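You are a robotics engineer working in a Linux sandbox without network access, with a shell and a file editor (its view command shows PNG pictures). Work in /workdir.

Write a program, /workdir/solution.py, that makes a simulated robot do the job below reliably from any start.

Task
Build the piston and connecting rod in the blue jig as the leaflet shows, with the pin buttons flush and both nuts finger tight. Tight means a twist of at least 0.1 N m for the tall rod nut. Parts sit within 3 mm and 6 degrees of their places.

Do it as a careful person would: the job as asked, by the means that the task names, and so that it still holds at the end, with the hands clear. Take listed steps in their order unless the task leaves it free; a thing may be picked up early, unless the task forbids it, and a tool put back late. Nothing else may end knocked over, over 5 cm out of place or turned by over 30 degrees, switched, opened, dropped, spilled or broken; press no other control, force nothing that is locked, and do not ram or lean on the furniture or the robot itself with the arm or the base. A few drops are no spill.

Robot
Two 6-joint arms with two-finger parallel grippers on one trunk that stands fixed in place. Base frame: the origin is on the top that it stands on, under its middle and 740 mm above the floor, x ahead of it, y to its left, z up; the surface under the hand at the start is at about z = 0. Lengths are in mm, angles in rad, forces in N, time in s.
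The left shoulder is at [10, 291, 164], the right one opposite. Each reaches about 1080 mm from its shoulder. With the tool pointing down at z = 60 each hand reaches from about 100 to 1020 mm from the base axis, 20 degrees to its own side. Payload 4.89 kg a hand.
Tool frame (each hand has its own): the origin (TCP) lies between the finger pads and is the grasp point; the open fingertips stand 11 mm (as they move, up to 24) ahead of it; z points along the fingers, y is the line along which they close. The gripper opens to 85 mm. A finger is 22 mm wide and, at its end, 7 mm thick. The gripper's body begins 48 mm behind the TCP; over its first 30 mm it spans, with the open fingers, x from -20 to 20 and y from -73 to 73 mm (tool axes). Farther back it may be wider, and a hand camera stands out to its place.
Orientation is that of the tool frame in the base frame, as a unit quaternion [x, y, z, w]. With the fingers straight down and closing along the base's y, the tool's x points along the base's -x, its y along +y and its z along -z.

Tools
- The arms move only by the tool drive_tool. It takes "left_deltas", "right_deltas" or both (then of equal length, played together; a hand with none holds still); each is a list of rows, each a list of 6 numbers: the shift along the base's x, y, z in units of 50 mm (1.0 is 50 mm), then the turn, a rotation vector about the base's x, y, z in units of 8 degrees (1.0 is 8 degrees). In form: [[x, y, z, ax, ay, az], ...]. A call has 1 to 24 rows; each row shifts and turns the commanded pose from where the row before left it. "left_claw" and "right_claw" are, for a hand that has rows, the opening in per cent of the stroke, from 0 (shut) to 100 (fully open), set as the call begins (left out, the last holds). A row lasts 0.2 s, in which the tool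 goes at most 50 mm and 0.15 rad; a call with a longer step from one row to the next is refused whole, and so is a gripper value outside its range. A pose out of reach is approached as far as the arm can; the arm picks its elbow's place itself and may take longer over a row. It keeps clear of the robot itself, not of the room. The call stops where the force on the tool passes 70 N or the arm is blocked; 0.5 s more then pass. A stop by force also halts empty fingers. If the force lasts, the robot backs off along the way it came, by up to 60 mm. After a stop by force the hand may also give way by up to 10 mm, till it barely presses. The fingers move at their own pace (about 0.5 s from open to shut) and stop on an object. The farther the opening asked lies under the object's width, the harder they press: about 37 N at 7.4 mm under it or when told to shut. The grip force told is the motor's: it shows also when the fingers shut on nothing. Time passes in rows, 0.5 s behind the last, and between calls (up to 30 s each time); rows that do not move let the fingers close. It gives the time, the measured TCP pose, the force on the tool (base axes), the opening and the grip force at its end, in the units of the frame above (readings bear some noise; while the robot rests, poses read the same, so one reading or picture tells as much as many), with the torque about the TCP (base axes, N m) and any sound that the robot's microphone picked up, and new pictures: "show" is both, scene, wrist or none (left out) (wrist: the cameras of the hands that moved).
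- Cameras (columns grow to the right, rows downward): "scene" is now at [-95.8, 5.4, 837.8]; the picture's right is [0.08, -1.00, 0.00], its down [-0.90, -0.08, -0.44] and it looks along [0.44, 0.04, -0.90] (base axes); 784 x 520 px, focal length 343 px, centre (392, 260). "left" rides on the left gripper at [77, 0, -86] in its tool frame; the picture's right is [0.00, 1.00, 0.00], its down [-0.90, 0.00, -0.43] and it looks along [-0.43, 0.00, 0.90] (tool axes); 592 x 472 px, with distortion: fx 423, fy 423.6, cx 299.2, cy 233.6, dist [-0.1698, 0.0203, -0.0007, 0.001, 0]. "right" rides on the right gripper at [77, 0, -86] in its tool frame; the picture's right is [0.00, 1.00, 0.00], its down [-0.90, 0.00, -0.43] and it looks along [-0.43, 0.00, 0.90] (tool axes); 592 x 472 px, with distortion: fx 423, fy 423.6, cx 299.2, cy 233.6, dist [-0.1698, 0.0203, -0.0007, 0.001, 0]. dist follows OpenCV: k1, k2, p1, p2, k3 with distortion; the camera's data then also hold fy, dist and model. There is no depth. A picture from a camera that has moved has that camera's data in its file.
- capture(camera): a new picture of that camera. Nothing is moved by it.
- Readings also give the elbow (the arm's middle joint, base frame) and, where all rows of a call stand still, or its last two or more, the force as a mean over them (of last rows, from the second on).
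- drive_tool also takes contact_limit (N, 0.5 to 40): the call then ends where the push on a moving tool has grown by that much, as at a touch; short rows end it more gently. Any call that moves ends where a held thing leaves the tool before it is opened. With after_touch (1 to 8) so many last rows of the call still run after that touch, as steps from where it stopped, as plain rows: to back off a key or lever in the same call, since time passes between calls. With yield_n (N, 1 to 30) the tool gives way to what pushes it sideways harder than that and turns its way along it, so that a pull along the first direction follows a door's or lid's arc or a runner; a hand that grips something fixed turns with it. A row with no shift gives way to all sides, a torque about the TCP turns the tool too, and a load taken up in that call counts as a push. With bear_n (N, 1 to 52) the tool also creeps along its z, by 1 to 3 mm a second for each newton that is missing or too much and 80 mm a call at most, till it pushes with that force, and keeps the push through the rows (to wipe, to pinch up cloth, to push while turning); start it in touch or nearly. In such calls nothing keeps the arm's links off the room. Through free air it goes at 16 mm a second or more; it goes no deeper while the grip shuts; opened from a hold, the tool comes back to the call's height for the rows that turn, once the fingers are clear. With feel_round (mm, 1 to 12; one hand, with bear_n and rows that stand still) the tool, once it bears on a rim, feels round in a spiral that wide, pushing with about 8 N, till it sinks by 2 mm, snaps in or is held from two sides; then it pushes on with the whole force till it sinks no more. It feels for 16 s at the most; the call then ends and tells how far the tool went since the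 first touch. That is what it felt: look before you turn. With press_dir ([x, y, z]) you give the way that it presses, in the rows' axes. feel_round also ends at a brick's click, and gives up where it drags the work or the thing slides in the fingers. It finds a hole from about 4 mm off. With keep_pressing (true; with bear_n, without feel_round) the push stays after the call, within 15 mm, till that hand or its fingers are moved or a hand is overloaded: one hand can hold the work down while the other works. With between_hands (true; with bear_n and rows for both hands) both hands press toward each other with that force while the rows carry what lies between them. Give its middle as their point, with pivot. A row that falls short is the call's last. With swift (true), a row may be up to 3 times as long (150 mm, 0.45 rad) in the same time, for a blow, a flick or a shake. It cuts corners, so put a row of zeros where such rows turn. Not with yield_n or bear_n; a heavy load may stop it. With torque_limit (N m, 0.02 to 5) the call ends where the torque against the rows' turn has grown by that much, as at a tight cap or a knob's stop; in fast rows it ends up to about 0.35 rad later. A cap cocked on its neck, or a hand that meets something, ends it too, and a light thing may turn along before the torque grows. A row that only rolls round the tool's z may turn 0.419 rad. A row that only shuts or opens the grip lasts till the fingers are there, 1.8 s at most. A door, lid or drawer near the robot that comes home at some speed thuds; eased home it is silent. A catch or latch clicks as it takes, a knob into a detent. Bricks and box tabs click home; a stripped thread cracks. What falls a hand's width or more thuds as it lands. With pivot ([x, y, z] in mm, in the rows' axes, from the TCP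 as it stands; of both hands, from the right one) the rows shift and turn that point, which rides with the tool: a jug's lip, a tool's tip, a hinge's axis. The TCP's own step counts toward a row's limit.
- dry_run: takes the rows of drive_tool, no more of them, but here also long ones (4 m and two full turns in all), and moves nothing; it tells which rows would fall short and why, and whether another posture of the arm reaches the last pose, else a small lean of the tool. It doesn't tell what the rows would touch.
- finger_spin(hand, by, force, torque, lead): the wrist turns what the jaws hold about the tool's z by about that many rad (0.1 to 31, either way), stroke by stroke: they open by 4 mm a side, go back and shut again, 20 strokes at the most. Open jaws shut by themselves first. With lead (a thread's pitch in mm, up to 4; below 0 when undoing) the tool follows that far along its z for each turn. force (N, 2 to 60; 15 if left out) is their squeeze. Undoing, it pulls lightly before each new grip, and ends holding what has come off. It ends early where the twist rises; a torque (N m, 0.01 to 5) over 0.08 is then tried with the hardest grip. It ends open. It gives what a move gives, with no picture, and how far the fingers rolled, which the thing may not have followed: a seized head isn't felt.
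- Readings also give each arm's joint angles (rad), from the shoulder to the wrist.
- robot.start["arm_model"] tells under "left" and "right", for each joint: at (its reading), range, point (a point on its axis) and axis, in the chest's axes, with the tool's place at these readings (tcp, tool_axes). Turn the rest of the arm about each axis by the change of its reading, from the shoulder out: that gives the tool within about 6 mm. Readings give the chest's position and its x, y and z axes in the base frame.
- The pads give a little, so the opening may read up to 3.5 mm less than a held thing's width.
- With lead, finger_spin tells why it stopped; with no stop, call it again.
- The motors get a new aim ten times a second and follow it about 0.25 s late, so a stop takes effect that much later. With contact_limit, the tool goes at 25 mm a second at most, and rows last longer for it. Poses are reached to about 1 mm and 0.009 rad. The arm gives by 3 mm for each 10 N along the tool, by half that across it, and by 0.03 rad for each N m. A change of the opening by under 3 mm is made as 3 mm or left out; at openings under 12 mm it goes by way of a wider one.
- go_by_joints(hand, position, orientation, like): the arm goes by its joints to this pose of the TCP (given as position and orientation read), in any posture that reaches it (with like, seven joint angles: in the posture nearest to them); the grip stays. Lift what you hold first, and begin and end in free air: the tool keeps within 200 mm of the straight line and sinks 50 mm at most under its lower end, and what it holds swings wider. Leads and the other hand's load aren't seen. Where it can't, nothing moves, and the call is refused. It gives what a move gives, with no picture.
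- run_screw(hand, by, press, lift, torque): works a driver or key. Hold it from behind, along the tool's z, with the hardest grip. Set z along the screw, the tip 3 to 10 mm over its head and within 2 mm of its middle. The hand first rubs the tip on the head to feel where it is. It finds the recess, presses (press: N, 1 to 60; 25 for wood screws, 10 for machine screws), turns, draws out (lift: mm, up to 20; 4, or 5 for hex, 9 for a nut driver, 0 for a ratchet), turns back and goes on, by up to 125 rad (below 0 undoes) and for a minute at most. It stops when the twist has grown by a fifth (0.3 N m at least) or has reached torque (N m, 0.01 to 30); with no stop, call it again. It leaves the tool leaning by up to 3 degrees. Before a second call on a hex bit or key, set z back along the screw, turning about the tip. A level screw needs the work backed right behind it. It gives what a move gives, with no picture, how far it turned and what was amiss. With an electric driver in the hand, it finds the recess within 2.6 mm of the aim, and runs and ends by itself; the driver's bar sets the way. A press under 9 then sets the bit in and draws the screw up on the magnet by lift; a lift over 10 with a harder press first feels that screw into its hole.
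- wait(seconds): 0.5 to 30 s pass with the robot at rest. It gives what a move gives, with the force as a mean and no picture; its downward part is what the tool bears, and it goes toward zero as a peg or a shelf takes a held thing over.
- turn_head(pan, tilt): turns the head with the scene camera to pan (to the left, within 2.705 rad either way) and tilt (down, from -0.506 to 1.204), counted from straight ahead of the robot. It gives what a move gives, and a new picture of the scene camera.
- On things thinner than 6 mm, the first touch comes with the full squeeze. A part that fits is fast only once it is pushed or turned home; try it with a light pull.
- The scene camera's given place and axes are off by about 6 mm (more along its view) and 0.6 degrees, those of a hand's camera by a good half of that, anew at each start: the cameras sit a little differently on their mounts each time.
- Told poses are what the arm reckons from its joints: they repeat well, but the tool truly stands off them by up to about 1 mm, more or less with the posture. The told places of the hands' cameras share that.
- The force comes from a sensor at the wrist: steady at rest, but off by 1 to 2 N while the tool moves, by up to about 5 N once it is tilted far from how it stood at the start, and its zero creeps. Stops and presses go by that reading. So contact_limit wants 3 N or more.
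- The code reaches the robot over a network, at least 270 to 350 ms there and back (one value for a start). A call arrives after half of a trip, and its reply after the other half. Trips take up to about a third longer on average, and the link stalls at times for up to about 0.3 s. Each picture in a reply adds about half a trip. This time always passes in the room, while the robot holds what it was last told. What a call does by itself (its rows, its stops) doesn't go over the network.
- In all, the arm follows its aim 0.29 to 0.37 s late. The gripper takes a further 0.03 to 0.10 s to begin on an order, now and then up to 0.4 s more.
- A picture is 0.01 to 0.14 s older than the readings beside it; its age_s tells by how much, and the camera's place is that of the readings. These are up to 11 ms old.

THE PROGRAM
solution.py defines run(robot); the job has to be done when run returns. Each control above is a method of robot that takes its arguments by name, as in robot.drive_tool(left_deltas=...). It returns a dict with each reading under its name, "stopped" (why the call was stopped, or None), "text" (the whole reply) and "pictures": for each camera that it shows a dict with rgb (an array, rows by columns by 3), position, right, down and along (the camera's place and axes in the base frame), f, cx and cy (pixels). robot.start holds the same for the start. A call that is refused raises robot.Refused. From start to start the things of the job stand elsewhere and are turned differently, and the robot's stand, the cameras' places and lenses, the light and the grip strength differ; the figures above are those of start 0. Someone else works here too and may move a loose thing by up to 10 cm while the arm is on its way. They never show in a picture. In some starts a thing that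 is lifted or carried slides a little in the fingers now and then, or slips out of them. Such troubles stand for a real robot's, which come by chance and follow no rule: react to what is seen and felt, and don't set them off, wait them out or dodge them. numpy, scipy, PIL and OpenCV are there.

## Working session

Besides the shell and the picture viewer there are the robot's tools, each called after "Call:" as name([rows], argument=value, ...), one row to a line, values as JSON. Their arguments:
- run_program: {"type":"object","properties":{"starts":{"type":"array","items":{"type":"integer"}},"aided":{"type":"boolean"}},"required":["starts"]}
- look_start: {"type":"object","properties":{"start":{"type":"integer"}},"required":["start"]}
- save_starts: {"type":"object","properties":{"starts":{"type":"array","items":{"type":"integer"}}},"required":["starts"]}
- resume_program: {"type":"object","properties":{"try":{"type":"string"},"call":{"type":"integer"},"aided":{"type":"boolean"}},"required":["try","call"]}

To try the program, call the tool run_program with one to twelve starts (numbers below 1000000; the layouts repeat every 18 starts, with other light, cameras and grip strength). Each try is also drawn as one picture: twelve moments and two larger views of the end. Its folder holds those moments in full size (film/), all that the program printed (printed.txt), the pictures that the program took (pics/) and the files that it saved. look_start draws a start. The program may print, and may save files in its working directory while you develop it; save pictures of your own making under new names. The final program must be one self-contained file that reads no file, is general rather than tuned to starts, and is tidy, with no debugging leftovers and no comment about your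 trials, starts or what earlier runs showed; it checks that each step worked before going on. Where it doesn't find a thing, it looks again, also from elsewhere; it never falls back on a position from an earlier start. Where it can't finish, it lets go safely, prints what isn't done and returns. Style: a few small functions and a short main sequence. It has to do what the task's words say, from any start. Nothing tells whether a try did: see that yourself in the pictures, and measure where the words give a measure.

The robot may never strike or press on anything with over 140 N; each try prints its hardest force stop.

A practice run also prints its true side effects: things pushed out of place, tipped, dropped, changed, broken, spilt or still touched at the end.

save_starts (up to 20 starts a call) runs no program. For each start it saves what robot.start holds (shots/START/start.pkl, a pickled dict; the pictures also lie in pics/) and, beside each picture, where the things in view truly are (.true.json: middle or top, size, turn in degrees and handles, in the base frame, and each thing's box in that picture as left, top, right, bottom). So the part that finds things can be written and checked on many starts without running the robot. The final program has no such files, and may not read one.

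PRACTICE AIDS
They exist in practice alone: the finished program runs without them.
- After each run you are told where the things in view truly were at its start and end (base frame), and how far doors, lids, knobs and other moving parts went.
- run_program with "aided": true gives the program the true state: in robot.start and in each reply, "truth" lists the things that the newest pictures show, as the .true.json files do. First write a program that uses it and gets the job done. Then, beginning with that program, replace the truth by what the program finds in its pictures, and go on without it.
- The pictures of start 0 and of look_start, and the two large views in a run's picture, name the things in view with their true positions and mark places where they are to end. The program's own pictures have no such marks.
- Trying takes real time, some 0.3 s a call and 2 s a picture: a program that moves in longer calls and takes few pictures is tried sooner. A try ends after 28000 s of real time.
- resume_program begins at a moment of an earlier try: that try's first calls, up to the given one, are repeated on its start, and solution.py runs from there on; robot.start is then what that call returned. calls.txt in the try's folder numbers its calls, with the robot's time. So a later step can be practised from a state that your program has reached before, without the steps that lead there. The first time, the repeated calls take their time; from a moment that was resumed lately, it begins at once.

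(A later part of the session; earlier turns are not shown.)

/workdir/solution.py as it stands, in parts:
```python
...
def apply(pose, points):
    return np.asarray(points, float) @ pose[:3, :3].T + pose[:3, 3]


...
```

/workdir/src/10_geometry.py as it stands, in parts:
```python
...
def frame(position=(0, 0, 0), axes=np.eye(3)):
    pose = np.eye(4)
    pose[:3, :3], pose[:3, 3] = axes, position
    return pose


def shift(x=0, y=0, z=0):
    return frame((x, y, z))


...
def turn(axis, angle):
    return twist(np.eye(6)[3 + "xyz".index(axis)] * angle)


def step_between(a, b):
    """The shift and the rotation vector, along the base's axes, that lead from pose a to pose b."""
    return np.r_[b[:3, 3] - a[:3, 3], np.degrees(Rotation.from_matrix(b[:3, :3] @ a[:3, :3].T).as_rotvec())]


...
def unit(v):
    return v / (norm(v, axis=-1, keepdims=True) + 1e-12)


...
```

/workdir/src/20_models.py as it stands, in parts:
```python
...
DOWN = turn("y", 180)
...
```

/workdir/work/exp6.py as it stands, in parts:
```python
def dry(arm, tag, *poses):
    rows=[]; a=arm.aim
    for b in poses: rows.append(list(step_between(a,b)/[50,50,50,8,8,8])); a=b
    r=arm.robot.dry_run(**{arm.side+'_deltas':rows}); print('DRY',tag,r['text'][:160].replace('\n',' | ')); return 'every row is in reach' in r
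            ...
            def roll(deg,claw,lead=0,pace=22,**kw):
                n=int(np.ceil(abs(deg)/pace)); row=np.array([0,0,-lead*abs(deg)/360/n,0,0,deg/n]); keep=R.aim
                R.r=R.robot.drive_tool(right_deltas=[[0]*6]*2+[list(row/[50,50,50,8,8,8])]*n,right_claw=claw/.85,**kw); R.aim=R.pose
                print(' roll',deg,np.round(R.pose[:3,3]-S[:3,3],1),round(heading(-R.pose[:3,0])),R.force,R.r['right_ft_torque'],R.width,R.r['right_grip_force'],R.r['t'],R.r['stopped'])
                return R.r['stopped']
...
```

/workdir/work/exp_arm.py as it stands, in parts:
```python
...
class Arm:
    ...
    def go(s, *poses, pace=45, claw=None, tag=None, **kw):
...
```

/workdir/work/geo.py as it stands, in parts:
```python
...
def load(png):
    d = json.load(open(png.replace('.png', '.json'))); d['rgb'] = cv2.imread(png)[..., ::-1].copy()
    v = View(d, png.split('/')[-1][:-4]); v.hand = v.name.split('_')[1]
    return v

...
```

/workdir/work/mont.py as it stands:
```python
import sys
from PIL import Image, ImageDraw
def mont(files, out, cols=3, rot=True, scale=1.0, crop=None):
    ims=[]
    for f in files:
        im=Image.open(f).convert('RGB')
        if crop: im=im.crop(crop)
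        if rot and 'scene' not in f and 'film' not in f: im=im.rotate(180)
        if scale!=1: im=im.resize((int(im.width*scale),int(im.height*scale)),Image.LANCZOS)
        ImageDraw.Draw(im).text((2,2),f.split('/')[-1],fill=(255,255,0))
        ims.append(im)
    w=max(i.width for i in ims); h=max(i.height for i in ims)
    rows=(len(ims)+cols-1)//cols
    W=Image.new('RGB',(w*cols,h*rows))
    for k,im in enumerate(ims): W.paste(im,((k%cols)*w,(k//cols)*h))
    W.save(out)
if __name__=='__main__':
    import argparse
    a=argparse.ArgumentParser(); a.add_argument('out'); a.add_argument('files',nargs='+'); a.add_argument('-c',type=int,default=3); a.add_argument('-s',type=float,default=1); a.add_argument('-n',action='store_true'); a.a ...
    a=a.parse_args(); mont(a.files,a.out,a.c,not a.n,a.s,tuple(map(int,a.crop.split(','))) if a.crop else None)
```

```bash
cd /workdir
python3 - <<'EOF'
import pickle, numpy as np, json
np.set_printoptions(suppress=True, precision=1, linewidth=170)
for n in range(18):
    s=pickle.load(open(f'/workdir/shots/{n}/start.pkl','rb'))
    m=s['arm_model']['left']; p=np.array(m['point'])
    th=json.load(open(f'/workdir/shots/{n}/pics/000_scene.true.json')) if False else None
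    print(n,p[0],np.linalg.norm(np.diff(p,axis=0),axis=1),np.linalg.norm(p[-1]-m['tcp']).round(1),s['chest position'],s['left_position'],s['right_position'],s['pictures']['scene']['position'])
EOF
ls shots/1/pics
```

```text
0 [ 60. 420.   0.] [138.1   0.  444.8 392.1 127.  141.5] 142.1 [-0.1, 0.1, 164.1] [458.4, 120.9, 390.4] [490.7, -369.3, 321.4] [-95.8   5.4 837.8]
1 [ 60. 420.   0.] [138.    0.  444.8 392.1 127.  141.3] 142.1 [-0.2, 0.1, 164.0] [642.3, 228.0, 304.9] [530.4, -182.9, 387.2] [-106.     0.4  829.9]
2 [ 60. 420.   0.] [138.    0.  444.8 392.  127.  141.4] 142.1 [0.0, -0.0, 164.0] [320.2, 747.8, 381.1] [387.1, 34.1, 376.1] [-104.3    4.3  831.2]
3 [ 60. 420.   0.] [138.    0.  444.8 392.  126.9 141.4] 142.1 [0.0, -0.1, 164.0] [554.4, -89.3, 302.1] [537.7, -554.1, 330.9] [-99.   -0.3 835. ]
4 [ 60. 420.   0.] [138.    0.  444.8 392.  127.  141.4] 142.1 [-0.1, 0.1, 164.0] [555.8, 77.7, 377.2] [585.8, -406.5, 372.3] [-89.    6.5 844.2]
5 [ 60. 420.   0.] [138.    0.  444.8 392.  127.  141.5] 142.0 [0.0, -0.0, 164.0] [560.6, -31.8, 325.5] [439.9, -420.7, 391.2] [-103.5   -7.8  832. ]
6 [ 60. 420.   0.] [138.    0.  444.7 392.  127.  141.4] 142.0 [0.1, 0.1, 164.2] [558.9, -49.3, 326.1] [534.6, -549.9, 377.7] [-94.4  -7.3 839.1]
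7 [ 60. 420.   0.] [138.    0.  444.8 392.  127.  141.4] 142.1 [-0.2, 0.1, 164.1] [463.1, 105.3, 405.0] [599.3, -409.0, 366.4] [-95.7   9.1 838.2]
8 [ 60. 420.   0.] [138.    0.  444.7 392.  127.  141.4] 142.1 [-0.1, 0.2, 163.9] [534.6, 170.1, 336.9] [608.6, -322.6, 354.0] [-97.    3.3 836.7]
9 [ 60. 420.   0.] [138.    0.  444.7 392.  127.  141.4] 142.1 [-0.1, 0.2, 164.2] [560.7, -13.7, 323.5] [507.6, -579.3, 314.7] [-88.4  13.  845.7]
10 [ 60. 420.   0.] [138.    0.  444.8 392.  127.1 141.4] 142.0 [0.1, 0.2, 164.1] [555.4, 78.4, 363.4] [545.2, -514.6, 325.4] [-94.9 -10.1 839.1]
11 [ 60. 420.   0.] [138.    0.  444.8 392.  127.  141.4] 142.1 [0.1, -0.1, 164.2] [555.6, 76.8, 309.7] [450.9, -480.0, 315.3] [-97.9 -10.1 836.5]
12 [ 60. 420.   0.] [138.    0.  444.8 392.  127.  141.5] 142.0 [-0.0, -0.1, 164.0] [473.1, 35.8, 404.2] [565.5, -540.1, 359.6] [-98.8 -12.5 836.2]
13 [ 60. 420.   0.] [138.    0.  444.8 392.  127.  141.4] 142.0 [0.2, 0.0, 164.0] [502.3, 250.1, 338.8] [456.6, -132.6, 396.5] [-98.3  15.3 837. ]
14 [ 60. 420.   0.] [138.    0.  444.7 391.9 127.  141.4] 142.1 [0.0, 0.1, 163.8] [557.1, 67.3, 308.2] [463.8, -403.9, 392.1] [-93.2  -7.1 840.2]
15 [ 60. 420.   0.] [138.    0.  444.8 392.  127.  141.4] 142.1 [-0.1, 0.1, 163.9] [547.7, 125.1, 321.7] [474.6, -298.9, 379.2] [-93.7  -2.7 839.5]
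16 [ 60. 420.   0.] [138.    0.  444.8 392.  127.  141.4] 142.1 [-0.0, -0.2, 164.1] [557.1, 60.1, 377.5] [560.5, -412.2, 369.7] [-88.9 -12.2 845.1]
17 [ 60. 420.   0.] [138.    0.  444.8 391.9 127.  141.5] 142.0 [-0.1, -0.1, 164.0] [561.3, 8.0, 354.9] [608.6, -480.7, 362.5] [-93.    2.  840.1]
000_left.json
000_left.png
000_left.true.json
000_right.json
000_right.png
000_right.true.json
000_scene.json
000_scene.png
000_scene.true.json
```

View /workdir/work/scenes0.png

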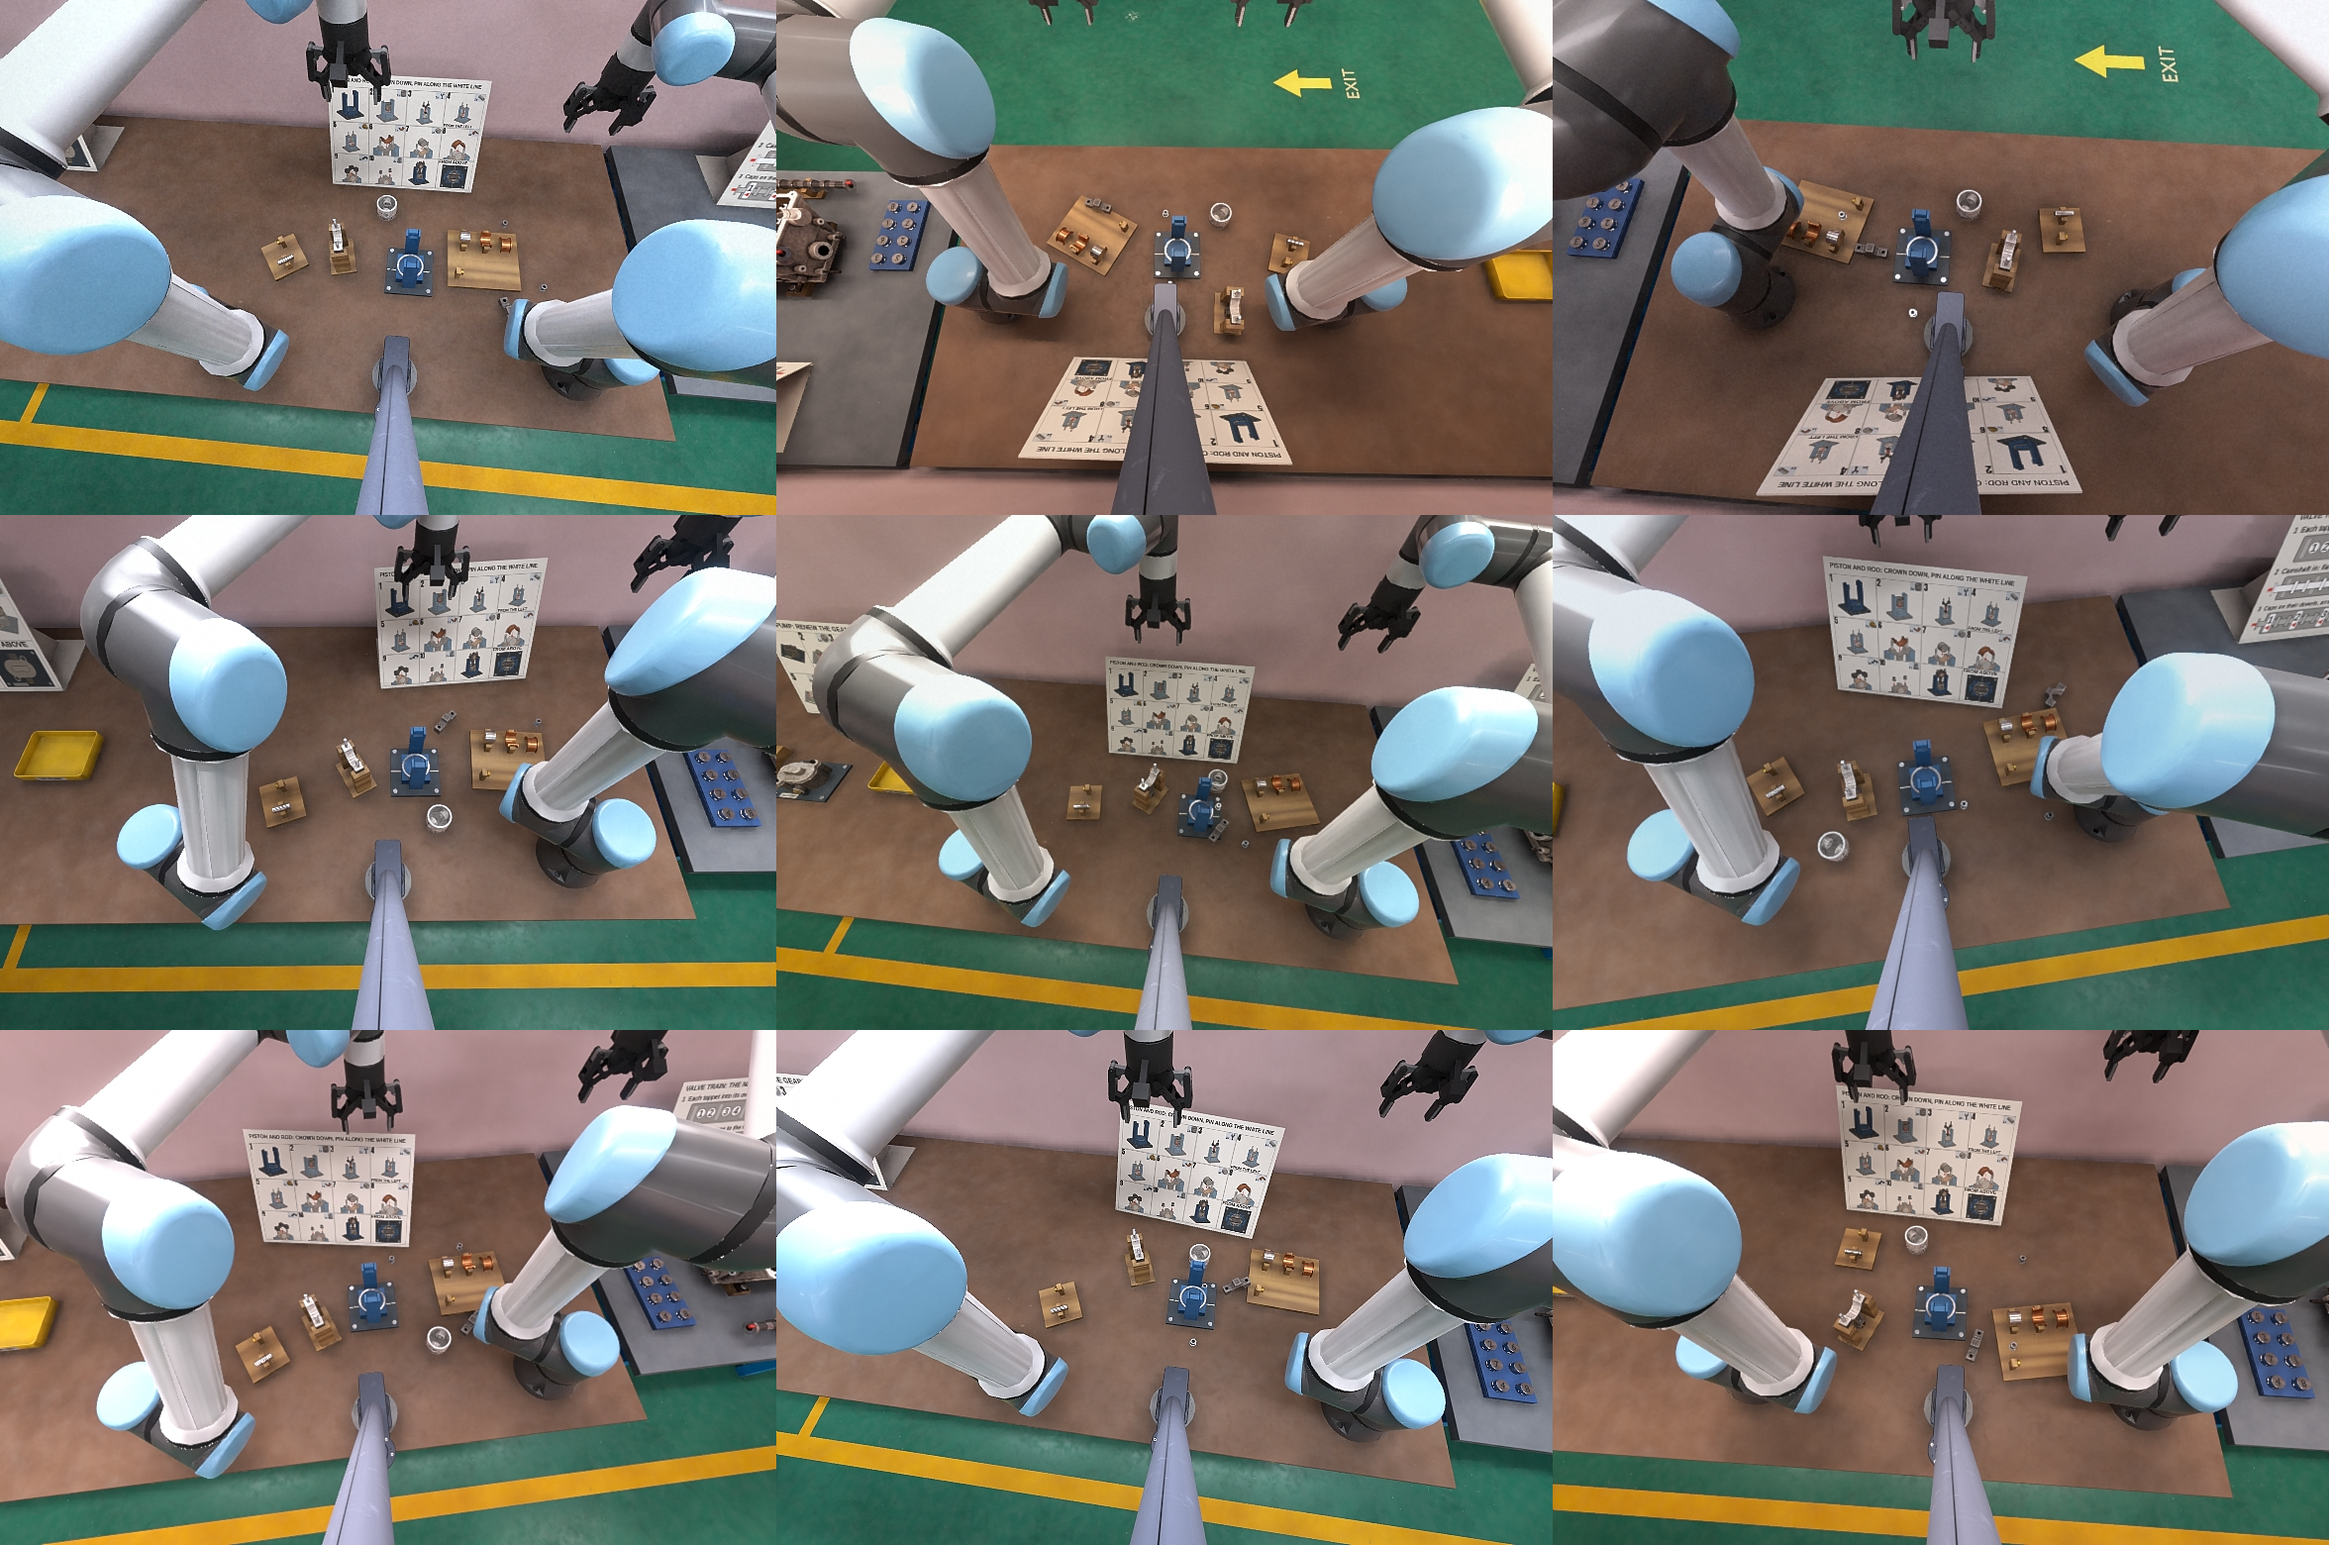

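```bash
cd /workdir; cat > work/kin.py <<'EOF'
SIDES={'left':1,'right':-1}
ARM_BASE=np.array([60.,420,164])
def mirrored(pose,side):
    m=np.diag([1,SIDES[side],1,1]); return m@pose@m
def posture_of(side,pose):
    pose=mirrored(pose,side); x,z=pose[:3,0],pose[:3,2]
    wrist=pose[:3,3]-242*z-ARM_BASE
    swing=np.arctan2(wrist[1],wrist[0])+np.arcsin(min(134/norm(wrist[:2]),1))
    ahead,left=np.array([np.cos(swing),np.sin(swing),0]),np.array([-np.sin(swing),np.cos(swing),0])
    link=unit(np.cross(z,left)); wrist=wrist-100*link
    pitch,lean,roll=np.arctan2(-link[2],link@ahead),np.arcsin(z@left),np.arctan2(np.cross(link,x)@z,-link@x)
    return np.r_[np.degrees(swing),wrist@ahead,wrist[2],np.degrees([pitch,lean,roll])]
def pose_of(side,p):
    swing,reach,height,pitch,lean,roll=p
    return mirrored(frame(ARM_BASE)@turn('z',swing)@shift(reach,-134,height)@turn('y',pitch)@shift(100)@turn('x',lean)@turn('z',roll)@DOWN@shift(z=242),side)
EOF
cat > work/exp7.py <<'EOF'
import re, pickle
def run(robot):
    A={s:Arm(robot,s) for s in SIDES}
    for s in SIDES: print(s,np.round(posture_of(s,A[s].pose),1),np.round(np.degrees(robot.start[s+'_joint angles']),1))
    def path(s,b,n=8):
        a=posture_of(s,A[s].aim); return [pose_of(s,a+(b-a)*t) for t in np.linspace(0,1,n+1)[1:]]
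    def park(s,h,reach=330,z=600): A[s].go(*path(s,np.array([h,reach,z,0,0,0.]))); print('park',s,h,np.round(posture_of(s,A[s].pose),1),A[s].r['t'])
    rng=np.random.default_rng(0); data=[]
    for s,other,h,zones,n in (('left','right',20,('own','pole','other'),330),('right','left',120,('own','pole','other'),330)):
        park(other,h); park(s,-20,400,500); k=0
        while k<n:
            zone=zones[k%3]
            if zone=='own': r,a=rng.uniform(110,330),np.radians(rng.uniform(-110,30)); xy=(60+r*np.cos(a),420+r*np.sin(a))
            elif zone=='pole': xy=(rng.uniform(-30,220),rng.uniform(-200,200))
            else: xy=(rng.uniform(20,340),rng.uniform(-420,-130))
            az=rng.uniform(0,360); R=turn('z',az)@turn('y',rng.choice([0,0,15,30,45]))@turn('z',rng.uniform(0,360))@DOWN
            low=mirrored(shift(*xy,5)@R,s); high=shift(z=420)@low
            pl,ph=posture_of(s,low),posture_of(s,high)
            if max(abs(pl[5]),abs(ph[5]))>170 or norm(step_between(pose_of(s,ph),high))>1 or norm(pl[1:3])>800 or norm(ph[1:3])>800 or ph[1]<20: continue
            k+=1; poses=path(s,ph)+[low]; rows=[]; a=A[s].aim
            for b in poses: rows.append(list(step_between(a,b)/[50,50,50,8,8,8])); a=b
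            try: r=robot.dry_run(**{s+'_deltas':rows})
            except robot.Refused as e: continue
            data.append(dict(side=s,zone=zone,poses=poses,start=A[s].aim,other=A[other].pose,text=r['text']))
    pickle.dump(data,open('dry.pkl','wb')); print(len(data))
EOF
cd src; cat 10_geometry.py 20_models.py 30_vision.py ../work/exp_arm.py ../work/kin.py ../work/exp7.py > ../solution.py; cd ..; python3 - <<'EOF'
import solution as S, pickle, numpy as np
s=pickle.load(open('shots/0/start.pkl','rb'))
for side in S.SIDES:
    T=S.frame(s[side+'_position'],S.Rotation.from_quat(s[side+'_orientation']).as_matrix())
    p=S.posture_of(side,T); print(p.round(1),np.degrees(s[side+'_joint angles']).round(1))
    for k in range(3):
        q=np.random.uniform([-90,200,100,-40,-40,-170],[90,500,400,40,40,170]); print(abs(S.posture_of(side,S.pose_of(side,q))-q).max())
EOF
```

```text
[-2.130e+01  3.794e+02  4.682e+02 -1.000e-01  0.000e+00  2.130e+01] [21.3 -1.4  0.  85.  83.7 90.  21.2]
9.043787940754555e-11
9.515588317299262e-11
1.1306156011414714e-10
[ 1.130e+01  3.119e+02  3.992e+02 -1.000e-01 -0.000e+00 -1.150e+01] [-11.3 -10.8   0.  103.4  92.7  90.  -11.5]
9.418954505235888e-11
9.976020010071807e-11
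9.85380665952107e-11
```

Call:
run_program(starts=[0])

```text
start 0: the program ran to its end; ended at 244 s after 665 calls; force stops 0; side effects: none; picture: runs/013_start0/film.png
truly, at the start (base frame, mm): new piston middle [457.0, 57.0, 24.0], turned 179.0 degrees; connecting rod middle [302.0, 165.0, 80.0], turned -77.0 degrees; gudgeon pin middle [264.0, 305.0, 38.0], turned -56.0 degrees; pin button middle [316.0, 332.0, 38.0], turned 124.0 degrees; bearing shell middle [368.0, -220.0, 32.0], turned -89.0 degrees; crankpin gauge middle [367.0, -160.0, 44.0], turned -89.0 degrees; bearing shell middle [368.0, -275.0, 24.0], turned -89.0 degrees; rod cap middle [179.0, -273.0, 18.0], turned -70.0 degrees; tall rod nut middle [254.0, -370.0, 8.0], turned 149.0 degrees; tall rod nut middle [442.0, -282.0, 8.0], turned 23.0 degrees; leaflet middle [642.0, 20.0, 133.0], turned -90.0 degrees; rod rack middle [302.0, 165.0, 51.0], turned -77.0 degrees; bearing board middle [323.0, -216.0, 24.0], turned -89.0 degrees
truly, at the end (base frame, mm): new piston middle [457.0, 57.0, 24.0], turned 179.0 degrees; connecting rod middle [302.0, 165.0, 80.0], turned -77.0 degrees; gudgeon pin middle [264.0, 305.0, 38.0], turned -56.0 degrees; pin button middle [316.0, 332.0, 38.0], turned 124.0 degrees; bearing shell middle [368.0, -220.0, 32.0], turned -89.0 degrees; crankpin gauge middle [367.0, -160.0, 44.0], turned -89.0 degrees; bearing shell middle [368.0, -275.0, 24.0], turned -89.0 degrees; rod cap middle [179.0, -273.0, 18.0], turned -70.0 degrees; tall rod nut middle [254.0, -370.0, 8.0], turned 149.0 degrees; tall rod nut middle [442.0, -282.0, 8.0], turned 23.0 degrees; leaflet middle [642.0, 20.0, 133.0], turned -90.0 degrees
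left [-2.130e+01  3.794e+02  4.682e+02 -1.000e-01  0.000e+00  2.130e+01] [21.3 -1.4  0.  85.  83.7 90.  21.2]
right [ 1.130e+01  3.119e+02  3.992e+02 -1.000e-01 -0.000e+00 -1.150e+01] [-11.3 -10.8   0.  103.4  92.7  90.  -11.5]
park right 20 [ 2.010e+01  3.282e+02  5.997e+02 -3.000e-01 -1.000e-01 -2.000e-01] 2.5
park left -20 [-2.000e+01  3.989e+02  4.993e+02 -1.000e-01 -1.000e-01  1.000e-01] 5.0
park left 120 [ 1.202e+02  3.282e+02  5.991e+02 -0.000e+00 -3.000e-01 -5.000e-01] 127.5
park right -20 [-2.000e+01  4.011e+02  5.003e+02  2.000e-01  1.000e-01  0.000e+00] 130.2
660
```

```bash
cd /workdir; ls runs/013_start0; python3 - <<'EOF'
import pickle,re,collections
d=pickle.load(open('runs/013_start0/dry.pkl','rb'))
c=collections.Counter()
for e in d:
    m=re.search(r'\(row (\d+): ([^;]*); short by ([\d.]+) mm',e['text'])
    c[(e['side'],e['zone'],(m.group(1)=='9',m.group(2)) if m else e['text'][:30])]+=1
for k,v in sorted(c.items(),key=str): print(k,v)
EOF
```

```text
calls.txt
dry.pkl
film
film.png
pics
printed.txt
solution.py
('left', 'other', 'every row is in reach') 31
('left', 'other', (False, 'the arm would meet the other arm')) 74
('left', 'other', (True, "the arm would meet the robot's body")) 2
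('left', 'other', (True, 'the arm would meet the other arm')) 3
('left', 'own', 'every row is in reach') 51
('left', 'own', (True, "the arm would meet the robot's body")) 59
('left', 'pole', 'every row is in reach') 55
('left', 'pole', (False, "the arm would meet the robot's body")) 3
('left', 'pole', (False, 'the arm would meet the other arm')) 15
('left', 'pole', (True, "the arm would meet the robot's body")) 37
('right', 'other', 'every row is in reach') 87
('right', 'other', (False, 'the arm would meet the other arm')) 8
('right', 'other', (True, "the arm would meet the robot's body")) 6
('right', 'other', (True, 'the arm would meet the other arm')) 9
('right', 'own', 'every row is in reach') 57
('right', 'own', (True, "the arm would meet the robot's body")) 53
('right', 'pole', 'every row is in reach') 69
('right', 'pole', (False, "the arm would meet the robot's body")) 1
('right', 'pole', (True, "the arm would meet the robot's body")) 40
```

```bash
cd /workdir; cp solution.py work/sol_kin.py; cat > work/fit_body.py <<'EOF'
import sys; sys.path.insert(0,'work')
from sol_kin import *
import pickle,re,collections
d=pickle.load(open('runs/013_start0/dry.pkl','rb'))
def links(side,pose):
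    p=posture_of(side,pose); S=frame(ARM_BASE)@turn('z',p[0]); r=norm(p[1:3])
    a=np.arctan2(p[2],p[1])+np.arccos(np.clip((425**2+r*r-392**2)/(850*r),-1,1)); ex,ez=425*np.cos(a),425*np.sin(a)
    pts=apply(S,[(0,0,-164),(0,0,0),(0,-138,0),(ex,-138,ez),(ex,-7,ez),(p[1],-7,p[2]),(p[1],-134,p[2])])*(1,SIDES[side],1)
    t=apply(pose,[(0,0,-242),(0,0,-142),(0,0,-60),(0,0,10),(85,0,-100),(0,-55,-50),(0,55,-50)])
    return dict(base=pts[0:2],shoulder=pts[1:3],upper=pts[2:4],elbow=pts[3:5],fore=pts[4:6],w1=pts[5:7],w2=np.array([pts[6],t[0]]),w3=t[0:2],body=t[1:3],fing=t[2:4],cam=t[[4,4]],knuck=t[5:7])
def dist(a,b):
    P=a[0]+np.linspace(0,1,40)[:,None]*(a[1]-a[0]); v=b[1]-b[0]; t=np.clip((P-b[0])@v/(v@v+1e-9),0,1); return norm(P-b[0]-t[:,None]*v,axis=1).min()
POLE=dict(pole=np.array([[0,0,0],[0,0,800.]]),foot=np.array([[0,0,0],[0,0,20.]]))
def pairs(e,pose):
    L=links(e['side'],pose); O=links('left' if e['side']=='right' else 'right',e['other']); out={}
    for a in ('fore','w1','w2','w3','body','fing','cam','knuck'):
        for b in ('base','shoulder','upper')+(('fore',) if a in('body','fing','cam','knuck') else ()):
            if (a,b)!=('fore','upper'): out['own',a,b]=dist(L[a],L[b])
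    for a in L:
        for b in POLE: out['pole',a,b]=dist(L[a],POLE[b])
        for b in O: out['other',a,b]=dist(L[a],O[b])
    return out
free=[];edge=[]
for e in d:
    m=re.search(r'\(row (\d+): ([^;]*); short by ([\d.]+) mm and ([\d.]+)',e['text']); P=[e['start']]+e['poses']
    last=int(m.group(1)) if m else 10
    for k in range(max(1,last-3),min(last,9)): free.append(pairs(e,P[k]))
    if last>=9:
        s=float(m.group(3)) if m else 0
        for z in np.arange(s,420,50): free.append(pairs(e,shift(z=z)@P[9]))
        if m: edge.append((e,m.group(2),s,pairs(e,shift(z=s)@P[9]),shift(z=s)@P[9]))
pickle.dump((free,edge),open('work/body.pkl','wb'))
T={k:min(f[k] for f in free) for k in free[0]}
c=collections.defaultdict(list)
for e,why,s,p,pose in edge:
    k=min(p,key=lambda k:p[k]-T[k]); c[k].append(round(p[k]-T[k]))
for k,v in sorted(c.items()): print(k,round(T[k]),len(v),sorted(v))
EOF
python3 work/fit_body.py
```

```text
('own', 'body', 'shoulder') 142 1 [0]
('own', 'body', 'upper') 125 1 [0]
('own', 'cam', 'base') 116 1 [0]
('own', 'cam', 'upper') 99 1 [0]
('own', 'fing', 'base') 126 1 [0]
('own', 'fore', 'base') 149 1 [0]
('own', 'knuck', 'shoulder') 104 1 [0]
('own', 'knuck', 'upper') 108 1 [0]
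('own', 'w3', 'base') 189 1 [0]
('own', 'w3', 'shoulder') 156 1 [0]
('pole', 'base', 'pole') 424 199 [0, 0, 0, 0, 0, 0, 0, 0, 0, 0, 0, 0, 0, 0, 0, 0, 0, 0, 0, 0, 0, 0, 0, 0, 0, 0, 0, 0, 0, 0, 0, 0, 0, 0, 0, 0, 0, 0, 0, 0, 0, 0, 0, 0, 0, 0, 0, 0, 0, 0, 0, 0, 0, 0, 0, 0, 0, 0, 0, 0, 0, 0, 0, 0, 0, 0, 0, 0, 0, 0, 0, 0, 0, 0, 0, 0, 0, 0, 0, 0, 0, 0, 0, 0, 0, 0, 0, 0, 0, 0, 0, 0, 0, 0, 0, 0, 0, 0, 0, 0, 0, 0, 0, 0, 0, 0, 0, 0, 0, 0, 0, 0, 0, 0, 0, 0, 0, 0, 0, 0, 0, 0, 0, 0, 0, 0, 0, 0, 0, 0, 0, 0, 0, 0, 0, 0, 0, 0, 0, 0, 0, 0, 0, 0, 0, 0, 0, 0, 0, 0, 0, 0, 0, 0, 0, 0, 0, 0, 0, 0, 0, 0, 0, 0, 0, 0, 0, 0, 0, 0, 0, 0, 0, 0, 0, 0, 0, 0, 0, 0, 0, 0, 0, 0, 0, 0, 0, 0, 0, 0, 0, 0, 0, 0, 0, 0, 0, 0, 0]
```

```bash
cd /workdir; cat > work/fit_body2.py <<'EOF'
import pickle,collections,numpy as np
free,edge=pickle.load(open('work/body.pkl','rb'))
keys=[k for k in free[0] if not (k[0]!='own' and k[1]=='base') and k[:2]!=('pole','shoulder') and k[:2]!=('other','shoulder') and k!=('own','fore','base') and k!=('own','fore','shoulder')]
T={k:min(f[k] for f in free) for k in keys}
R=dict(base=75,shoulder=62,upper=55,elbow=60,fore=45,w1=42,w2=42,w3=42,body=40,fing=20,cam=22,knuck=22,pole=35,foot=55)
c=collections.defaultdict(list)
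for e,why,s,p,pose in edge:
    k=min(keys,key=lambda k:p[k]-R[k[1]]-R[k[2]]); c[k].append((round(p[k]-R[k[1]]-R[k[2]]),round(pose[2,3])))
for k,v in sorted(c.items()): print(k,'free min',round(T[k]-R[k[1]]-R[k[2]]),len(v),sorted(a for a,b in v), 'z',sorted(b for a,b in v)[::4] if k[0]=='pole' else '')
print({k:round(T[k]-R[k[1]]-R[k[2]]) for k in keys if T[k]-R[k[1]]-R[k[2]]<25})
EOF
python3 work/fit_body2.py
```

```text
('other', 'body', 'base') free min 3 1 [3] z 
('other', 'cam', 'base') free min -6 4 [-6, -1, 5, 8] z 
('other', 'fing', 'base') free min -9 1 [-9] z 
('other', 'knuck', 'base') free min 1 3 [1, 2, 19] z 
('other', 'knuck', 'shoulder') free min 14 1 [24] z 
('other', 'knuck', 'upper') free min 11 2 [11, 47] z 
('own', 'cam', 'base') free min 19 3 [26, 28, 30] z 
('own', 'cam', 'shoulder') free min 6 12 [6, 13, 15, 16, 17, 24, 25, 26, 27, 30, 31, 35] z 
('own', 'fing', 'shoulder') free min -4 13 [-4, 3, 4, 7, 17, 17, 21, 22, 26, 30, 31, 32, 39] z 
('own', 'fing', 'upper') free min -18 4 [-18, 2, 11, 21] z 
('own', 'knuck', 'base') free min 9 4 [9, 13, 25, 35] z 
('own', 'knuck', 'shoulder') free min 20 13 [20, 23, 24, 25, 27, 29, 32, 36, 39, 44, 45, 45, 46] z 
('own', 'w1', 'base') free min 32 68 [32, 32, 33, 34, 35, 35, 35, 35, 35, 36, 36, 36, 36, 36, 36, 36, 36, 36, 36, 36, 36, 36, 36, 36, 36, 36, 37, 37, 37, 37, 37, 37, 37, 37, 37, 37, 37, 37, 37, 38, 38, 38, 38, 38, 38, 38, 38, 38, 38, 38, 38, 38, 39, 39, 39, 39, 39, 39, 39, 39, 39, 39, 39, 39, 39, 40, 41, 41] z 
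('pole', 'body', 'foot') free min 0 1 [2] z [11]
('pole', 'body', 'pole') free min -71 6 [-71, -63, -54, -50, -25, -8] z [79, 349]
('pole', 'cam', 'pole') free min -53 6 [-44, -38, -36, -30, -24, -20] z [11, 147]
('pole', 'elbow', 'pole') free min -47 11 [-47, -41, -35, -31, -10, 9, 10, 24, 25, 34, 47] z [59, 222, 310]
('pole', 'fing', 'foot') free min -16 1 [-16] z [56]
('pole', 'fing', 'pole') free min -52 2 [-27, -1] z [100]
('pole', 'fore', 'pole') free min -55 1 [5] z [203]
('pole', 'knuck', 'foot') free min 1 2 [2, 9] z [9]
('pole', 'knuck', 'pole') free min -56 7 [-56, -35, -34, -27, -15, -2, 8] z [49, 268]
('pole', 'w1', 'pole') free min -75 14 [-75, -75, -73, -61, -60, -59, -50, -35, -24, -18, -13, -8, -4, 10] z [53, 129, 158, 340]
('pole', 'w2', 'pole') free min -73 22 [-72, -69, -68, -65, -63, -62, -60, -53, -51, -51, -50, -45, -42, -39, -35, -35, -29, -25, -13, -10, -9, 2] z [21, 55, 90, 167, 214, 365]
('pole', 'w3', 'pole') free min -73 7 [-73, -72, -69, -51, 1, 2, 6] z [27, 320]
{('own', 'fing', 'shoulder'): -4, ('own', 'fing', 'upper'): -18, ('own', 'cam', 'base'): 19, ('own', 'cam', 'shoulder'): 6, ('own', 'cam', 'upper'): 22, ('own', 'cam', 'fore'): 24, ('own', 'knuck', 'base'): 9, ('own', 'knuck', 'shoulder'): 20, ('pole', 'upper', 'pole'): -41, ('pole', 'elbow', 'pole'): -47, ('pole', 'fore', 'pole'): -55, ('pole', 'w1', 'pole'): -75, ('pole', 'w1', 'foot'): 20, ('pole', 'w2', 'pole'): -73, ('pole', 'w2', 'foot'): 20, ('other', 'w2', 'elbow'): 14, ('pole', 'w3', 'pole'): -73, ('other', 'w3', 'elbow'): 14, ('pole', 'body', 'pole'): -71, ('pole', 'body', 'foot'): 0, ('other', 'body', 'base'): 3, ('other', 'body', 'shoulder'): 16, ('other', 'body', 'elbow'): 20, ('pole', 'fing', 'pole'): -52, ('pole', 'fing', 'foot'): -16, ('other', 'fing', 'base'): -9, ('other',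 'fing', 'shoulder'): 4, ('other', 'fing', 'upper'): 19, ('pole', 'cam', 'pole'): -53, ('pole', 'cam', 'foot'): -7, ('other', 'cam', 'base'): -6, ('other', 'cam', 'shoulder'): 7, ('other', 'cam', 'upper'): 0, ('other', 'cam', 'elbow'): 1, ('other', 'cam', 'fore'): 16, ('pole', 'knuck', 'pole'): -56, ('pole', 'knuck', 'foot'): 1, ('other', 'knuck', 'base'): 1, ('other', 'knuck', 'shoulder'): 14, ('other', 'knuck', 'upper'): 11}
```

```bash
cd /workdir; cat > work/fit_body3.py <<'EOF'
import sys; sys.path.insert(0,'work')
src=open('work/fit_body.py').read().split("POLE=")[0]; exec(src)
R=dict(upper=55,elbow=60,fore=45,w1=42,w2=42,w3=42,body=40,fing=20,cam=22,knuck=22)
def balls(side,pose):
    L=links(side,pose); return np.concatenate([np.c_[L[k][0]+np.linspace(0,1,14 if k in('upper','fore') else 6)[:,None]*(L[k][1]-L[k][0]),np.full(14 if k in('upper','fore') else 6,r)] for k,r in R.items()])
F=[];E=[]
for e in d:
    if e['zone']=='own': continue
    m=re.search(r'\(row (\d+): ([^;]*); short by ([\d.]+) mm and ([\d.]+)',e['text']); P=[e['start']]+e['poses']
    last=int(m.group(1)) if m else 10
    for k in range(max(1,last-3),min(last,9)): F.append(balls(e['side'],P[k]))
    if last>=9:
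        s=float(m.group(3)) if m else 0
        for z in np.arange(s,420,25): F.append(balls(e['side'],shift(z=z)@P[9]))
        if m and 'body' in m.group(2): E.append(balls(e['side'],shift(z=s)@P[9]))
F=np.array(F);E=np.array(E); pickle.dump((F,E),open('work/FE.pkl','wb'))
xs=np.arange(-300,140,5.);zs=np.arange(0,860,5.)
B=F.reshape(-1,4); B=B[abs(B[:,1])<200]
from scipy.spatial import cKDTree
G=np.array([(x,0,z) for z in zs for x in xs]); D=np.full(len(G),999.)
for r in set(B[:,3]):
    D=np.minimum(D,cKDTree(B[B[:,3]==r,:3]).query(G)[0]-r)
D=D.reshape(len(zs),len(xs))
for i in range(0,len(zs),8): print(int(zs[i]),' '.join('%3d'%max(min(v,199),-9) for v in D[i,::4]))
print('  ',' '.join('%3d'%x for x in xs[::4]))
EOF
python3 work/fit_body3.py; ls runs/003_start0/pics/*.png | wc -l; python3 work/mont.py work/m.png runs/013_start0/film/*.png -c 4 -s 0.5
```

```text
0 199 189 174 159 146 129 111  94  78  63  50  42  39  43  52  50  33  14  -3  -6  -9  -1
40 196 179 163 147 132 119 108  92  75  60  47  38  36  39  39  30  12   0  -7  -9  -9  -7
80 191 173 155 138 122 106  93  81  72  60  47  38  36  22  11  10   6  -7  -9  -9  -9  -9
120 176 159 143 128 113  98  84  71  59  49  41  36  32  21   6   2  -9  -9  -9  -9  -9  -9
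160 162 144 127 110  94  80  67  54  45  37  33  32  33  19   4  -5  -9  -9  -9  -9  -9  -9
200 155 136 118 101  84  68  53  41  32  29  29  32  25  16   0  -9  -9  -9  -9  -9  -9  -9
240 154 136 118 100  83  67  52  40  31  27  29  32  25  13  -1  -9  -9  -9  -9  -9  -9  -9
280 155 136 118 100  83  67  53  40  32  28  29  32  26  14   0  -9  -9  -9  -9  -9  -9  -9
320 155 136 118 100  83  67  52  40  31  27  29  32  21   3  -7  -9  -9  -9  -9  -9  -9  -9
360 154 136 118 100  83  67  52  40  31  27  29  30  13  -6  -9  -9  -9  -9  -9  -9  -9  -9
400 155 136 118 100  83  67  53  40  32  28  29  16   3  -9  -9  -9  -9  -9  -9  -9  -9  -9
440 154 136 118 100  83  67  52  40  31  27  29  12  -5  -9  -9  -9  -9  -9  -9  -9  -9  -9
480 155 136 118 100  83  67  53  40  32  28  20   3  -9  -9  -9  -9  -9  -9  -9  -9  -9  -9
520 155 136 118 100  83  67  52  40  31  27  19   1  -9  -9  -9  -9  -9  -9  -9  -9  -9  -9
560 154 136 118 100  83  67  52  40  31  27  15  -2  -9  -9  -9  -9  -9  -9  -9  -9  -9  -9
600 155 136 118 100  83  67  53  40  32  16   0  -9  -9  -9  -9  -9  -9  -9  -9  -9  -9  -9
640 155 136 118 100  83  67  52  40  28   9  -9  -9  -9  -9  -9  -9  -9  -9  -9  -9  -9  -9
680 160 142 124 107  91  76  62  52  43  27  15   6  -9  -9  -9  -9  -9  -9  -9  -9  -9  -9
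720 172 155 139 124 109  96  85  76  70  59  43  28  17  12   2   0  -2  -3  -3  -5  -6  -7
760 191 176 161 147 135 123 113 105  99  85  72  62  54  44  38  37  36  35  35  33  33  32
800 199 198 184 171 160 149 141 134 128 117 107  98  88  81  77  76  76  74  74  73  73  72
840 199 199 199 199 189 180 173 167 161 152 142 133 125 120 116 116 115 114 114 113 113 112
   -300 -280 -260 -240 -220 -200 -180 -160 -140 -120 -100 -80 -60 -40 -20   0  20  40  60  80 100 120
47
```

View /workdir/work/m.png

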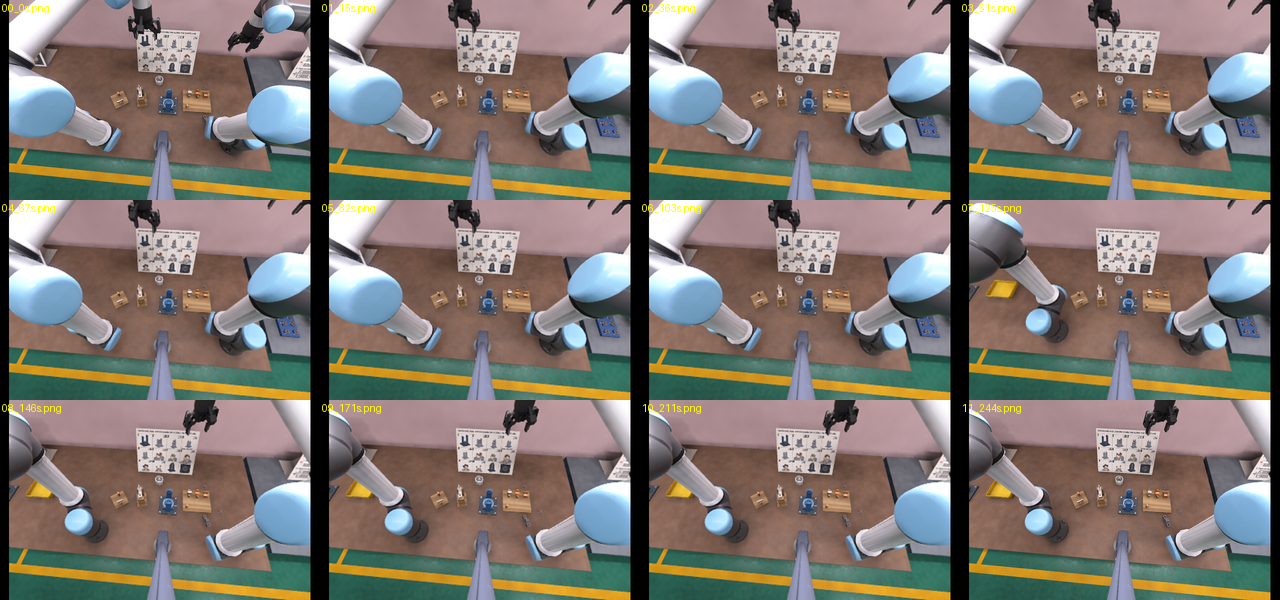

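```bash
cd /workdir; cat > work/fit_body4.py <<'EOF'
import pickle,numpy as np
from numpy.linalg import norm
from scipy.optimize import minimize
F,E=pickle.load(open('work/FE.pkl','rb'))
def cap(B,a,b,r):
    a,b=np.array(a,float),np.array(b,float); v=b-a; t=np.clip((B[...,:3]-a)@v/(v@v),0,1); return norm(B[...,:3]-a-t[...,None]*v,axis=-1)-r-B[...,3]
def clr(B,p): return np.minimum(cap(B,(p[0],0,0),(p[1],0,700),p[2]),cap(B,(p[3],0,-40),(p[3],0,p[4]),p[5]))
F=F[clr(F,[0,-170,30,0,10,55]).min(1)<60]
def cost(p): return np.minimum(abs(clr(E,p).min(1)),25).sum()+np.maximum(-clr(F,p).min(1),0).sum()*.5
best=min((minimize(cost,np.array([0,-190,30,0,0,50])+np.random.randn(6)*10,method='Powell') for k in range(4)),key=lambda r:r.fun); p=best.x; print(p.round(1),best.fun)
c=clr(E,p); i=c.argmin(1)
names=['upper']*14+['elbow']*6+['fore']*14+sum([[k]*6 for k in 'w1 w2 w3 body fing cam knuck'.split()],[])
import collections; D=collections.defaultdict(list)
for k in range(len(E)): D[names[i[k]]].append((round(c[k,i[k]]),round(E[k,i[k],2])))
for k,v in D.items(): print(k,sorted(v))
print(np.sort(clr(F,p).min(1))[:20].round())
EOF
python3 work/fit_body4.py; python3 - <<'EOF'
import glob,json,numpy as np
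for f in sorted(glob.glob('/workdir/runs/00[23]_start0/pics/*t.json'))+sorted(glob.glob('/workdir/runs/00[45]_start0/pics/*t.json')):
    d=json.load(open(f)); 
    if 'along' not in d: continue
    v=np.array([0,0,80.])-d['position']; c=v@d['along']/np.linalg.norm(v)
    if c>0.9: print(f,np.round(d['position']),round(c,2))
EOF
```

```text
[  37.8 -138.6    7.1   -8.2   14.3   60.7] 1075.5994523674447
knuck [(0, 179), (0, 333), (1, 290), (1, 354), (2, 111), (3, 355), (3, 383), (3, 415), (5, 59), (6, 42), (6, 70), (6, 367), (10, 330), (77, 94), (82, 89), (93, 105), (100, 265), (102, 67), (103, 140), (111, 77), (122, 97), (138, 93)]
w2 [(-2, 237), (-1, 384), (-1, 404), (-1, 453), (0, 375), (1, 630), (5, 308), (6, 548), (11, 377), (12, 391), (23, 296)]
fing [(-17, 46), (-12, 52), (-7, 173), (-4, 70), (-4, 126), (0, 11), (0, 50), (1, 91), (7, 45), (19, 99), (19, 249), (20, 52), (22, 39), (85, 58), (104, 48), (143, 84), (145, 144)]
w3 [(20, 351)]
cam [(-4, 144), (-3, 247), (-2, 490), (-1, 240), (-1, 330), (0, 503), (2, 111), (2, 396), (6, 273), (7, 397), (74, 54), (76, 143), (92, 172), (96, 234), (101, 109), (116, 158), (136, 269)]
w1 [(-1, 364), (-1, 394), (0, 484), (1, 139), (1, 500), (3, 367), (16, 308), (23, 318), (26, 385), (27, 381), (28, 275), (40, 172)]
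body [(-18, 190), (0, 71), (12, 396), (16, 195)]
elbow [(79, 496)]
[-18. -17. -12. -12.  -8.  -8.  -7.  -6.  -6.  -5.  -5.  -4.  -4.  -4.
  -4.  -3.  -3.  -2.  -2.  -2.]
/workdir/runs/003_start0/pics/242_right.json [388. -68. 221.] 0.99
```

```bash
cd /workdir; python3 work/mont.py work/m.png runs/003_start0/pics/242_right.png shots/0/pics/000_scene.png -c 2 -s 1.2; cat runs/003_start0/pics/242_right.json
```

```text
{"position": [387.8, -67.6, 221.1], "right": [-0.1711, -0.9852, 0.0034], "down": [-0.1727, 0.0334, 0.9844], "along": [-0.97, 0.1678, -0.1758], "f": 423.0, "cx": 299.2, "cy": 233.6, "fy": 423.6, "dist": [-0.1698, 0.0203, -0.0007, 0.001, 0], "model": "radial", "age_s": 0.114}
```

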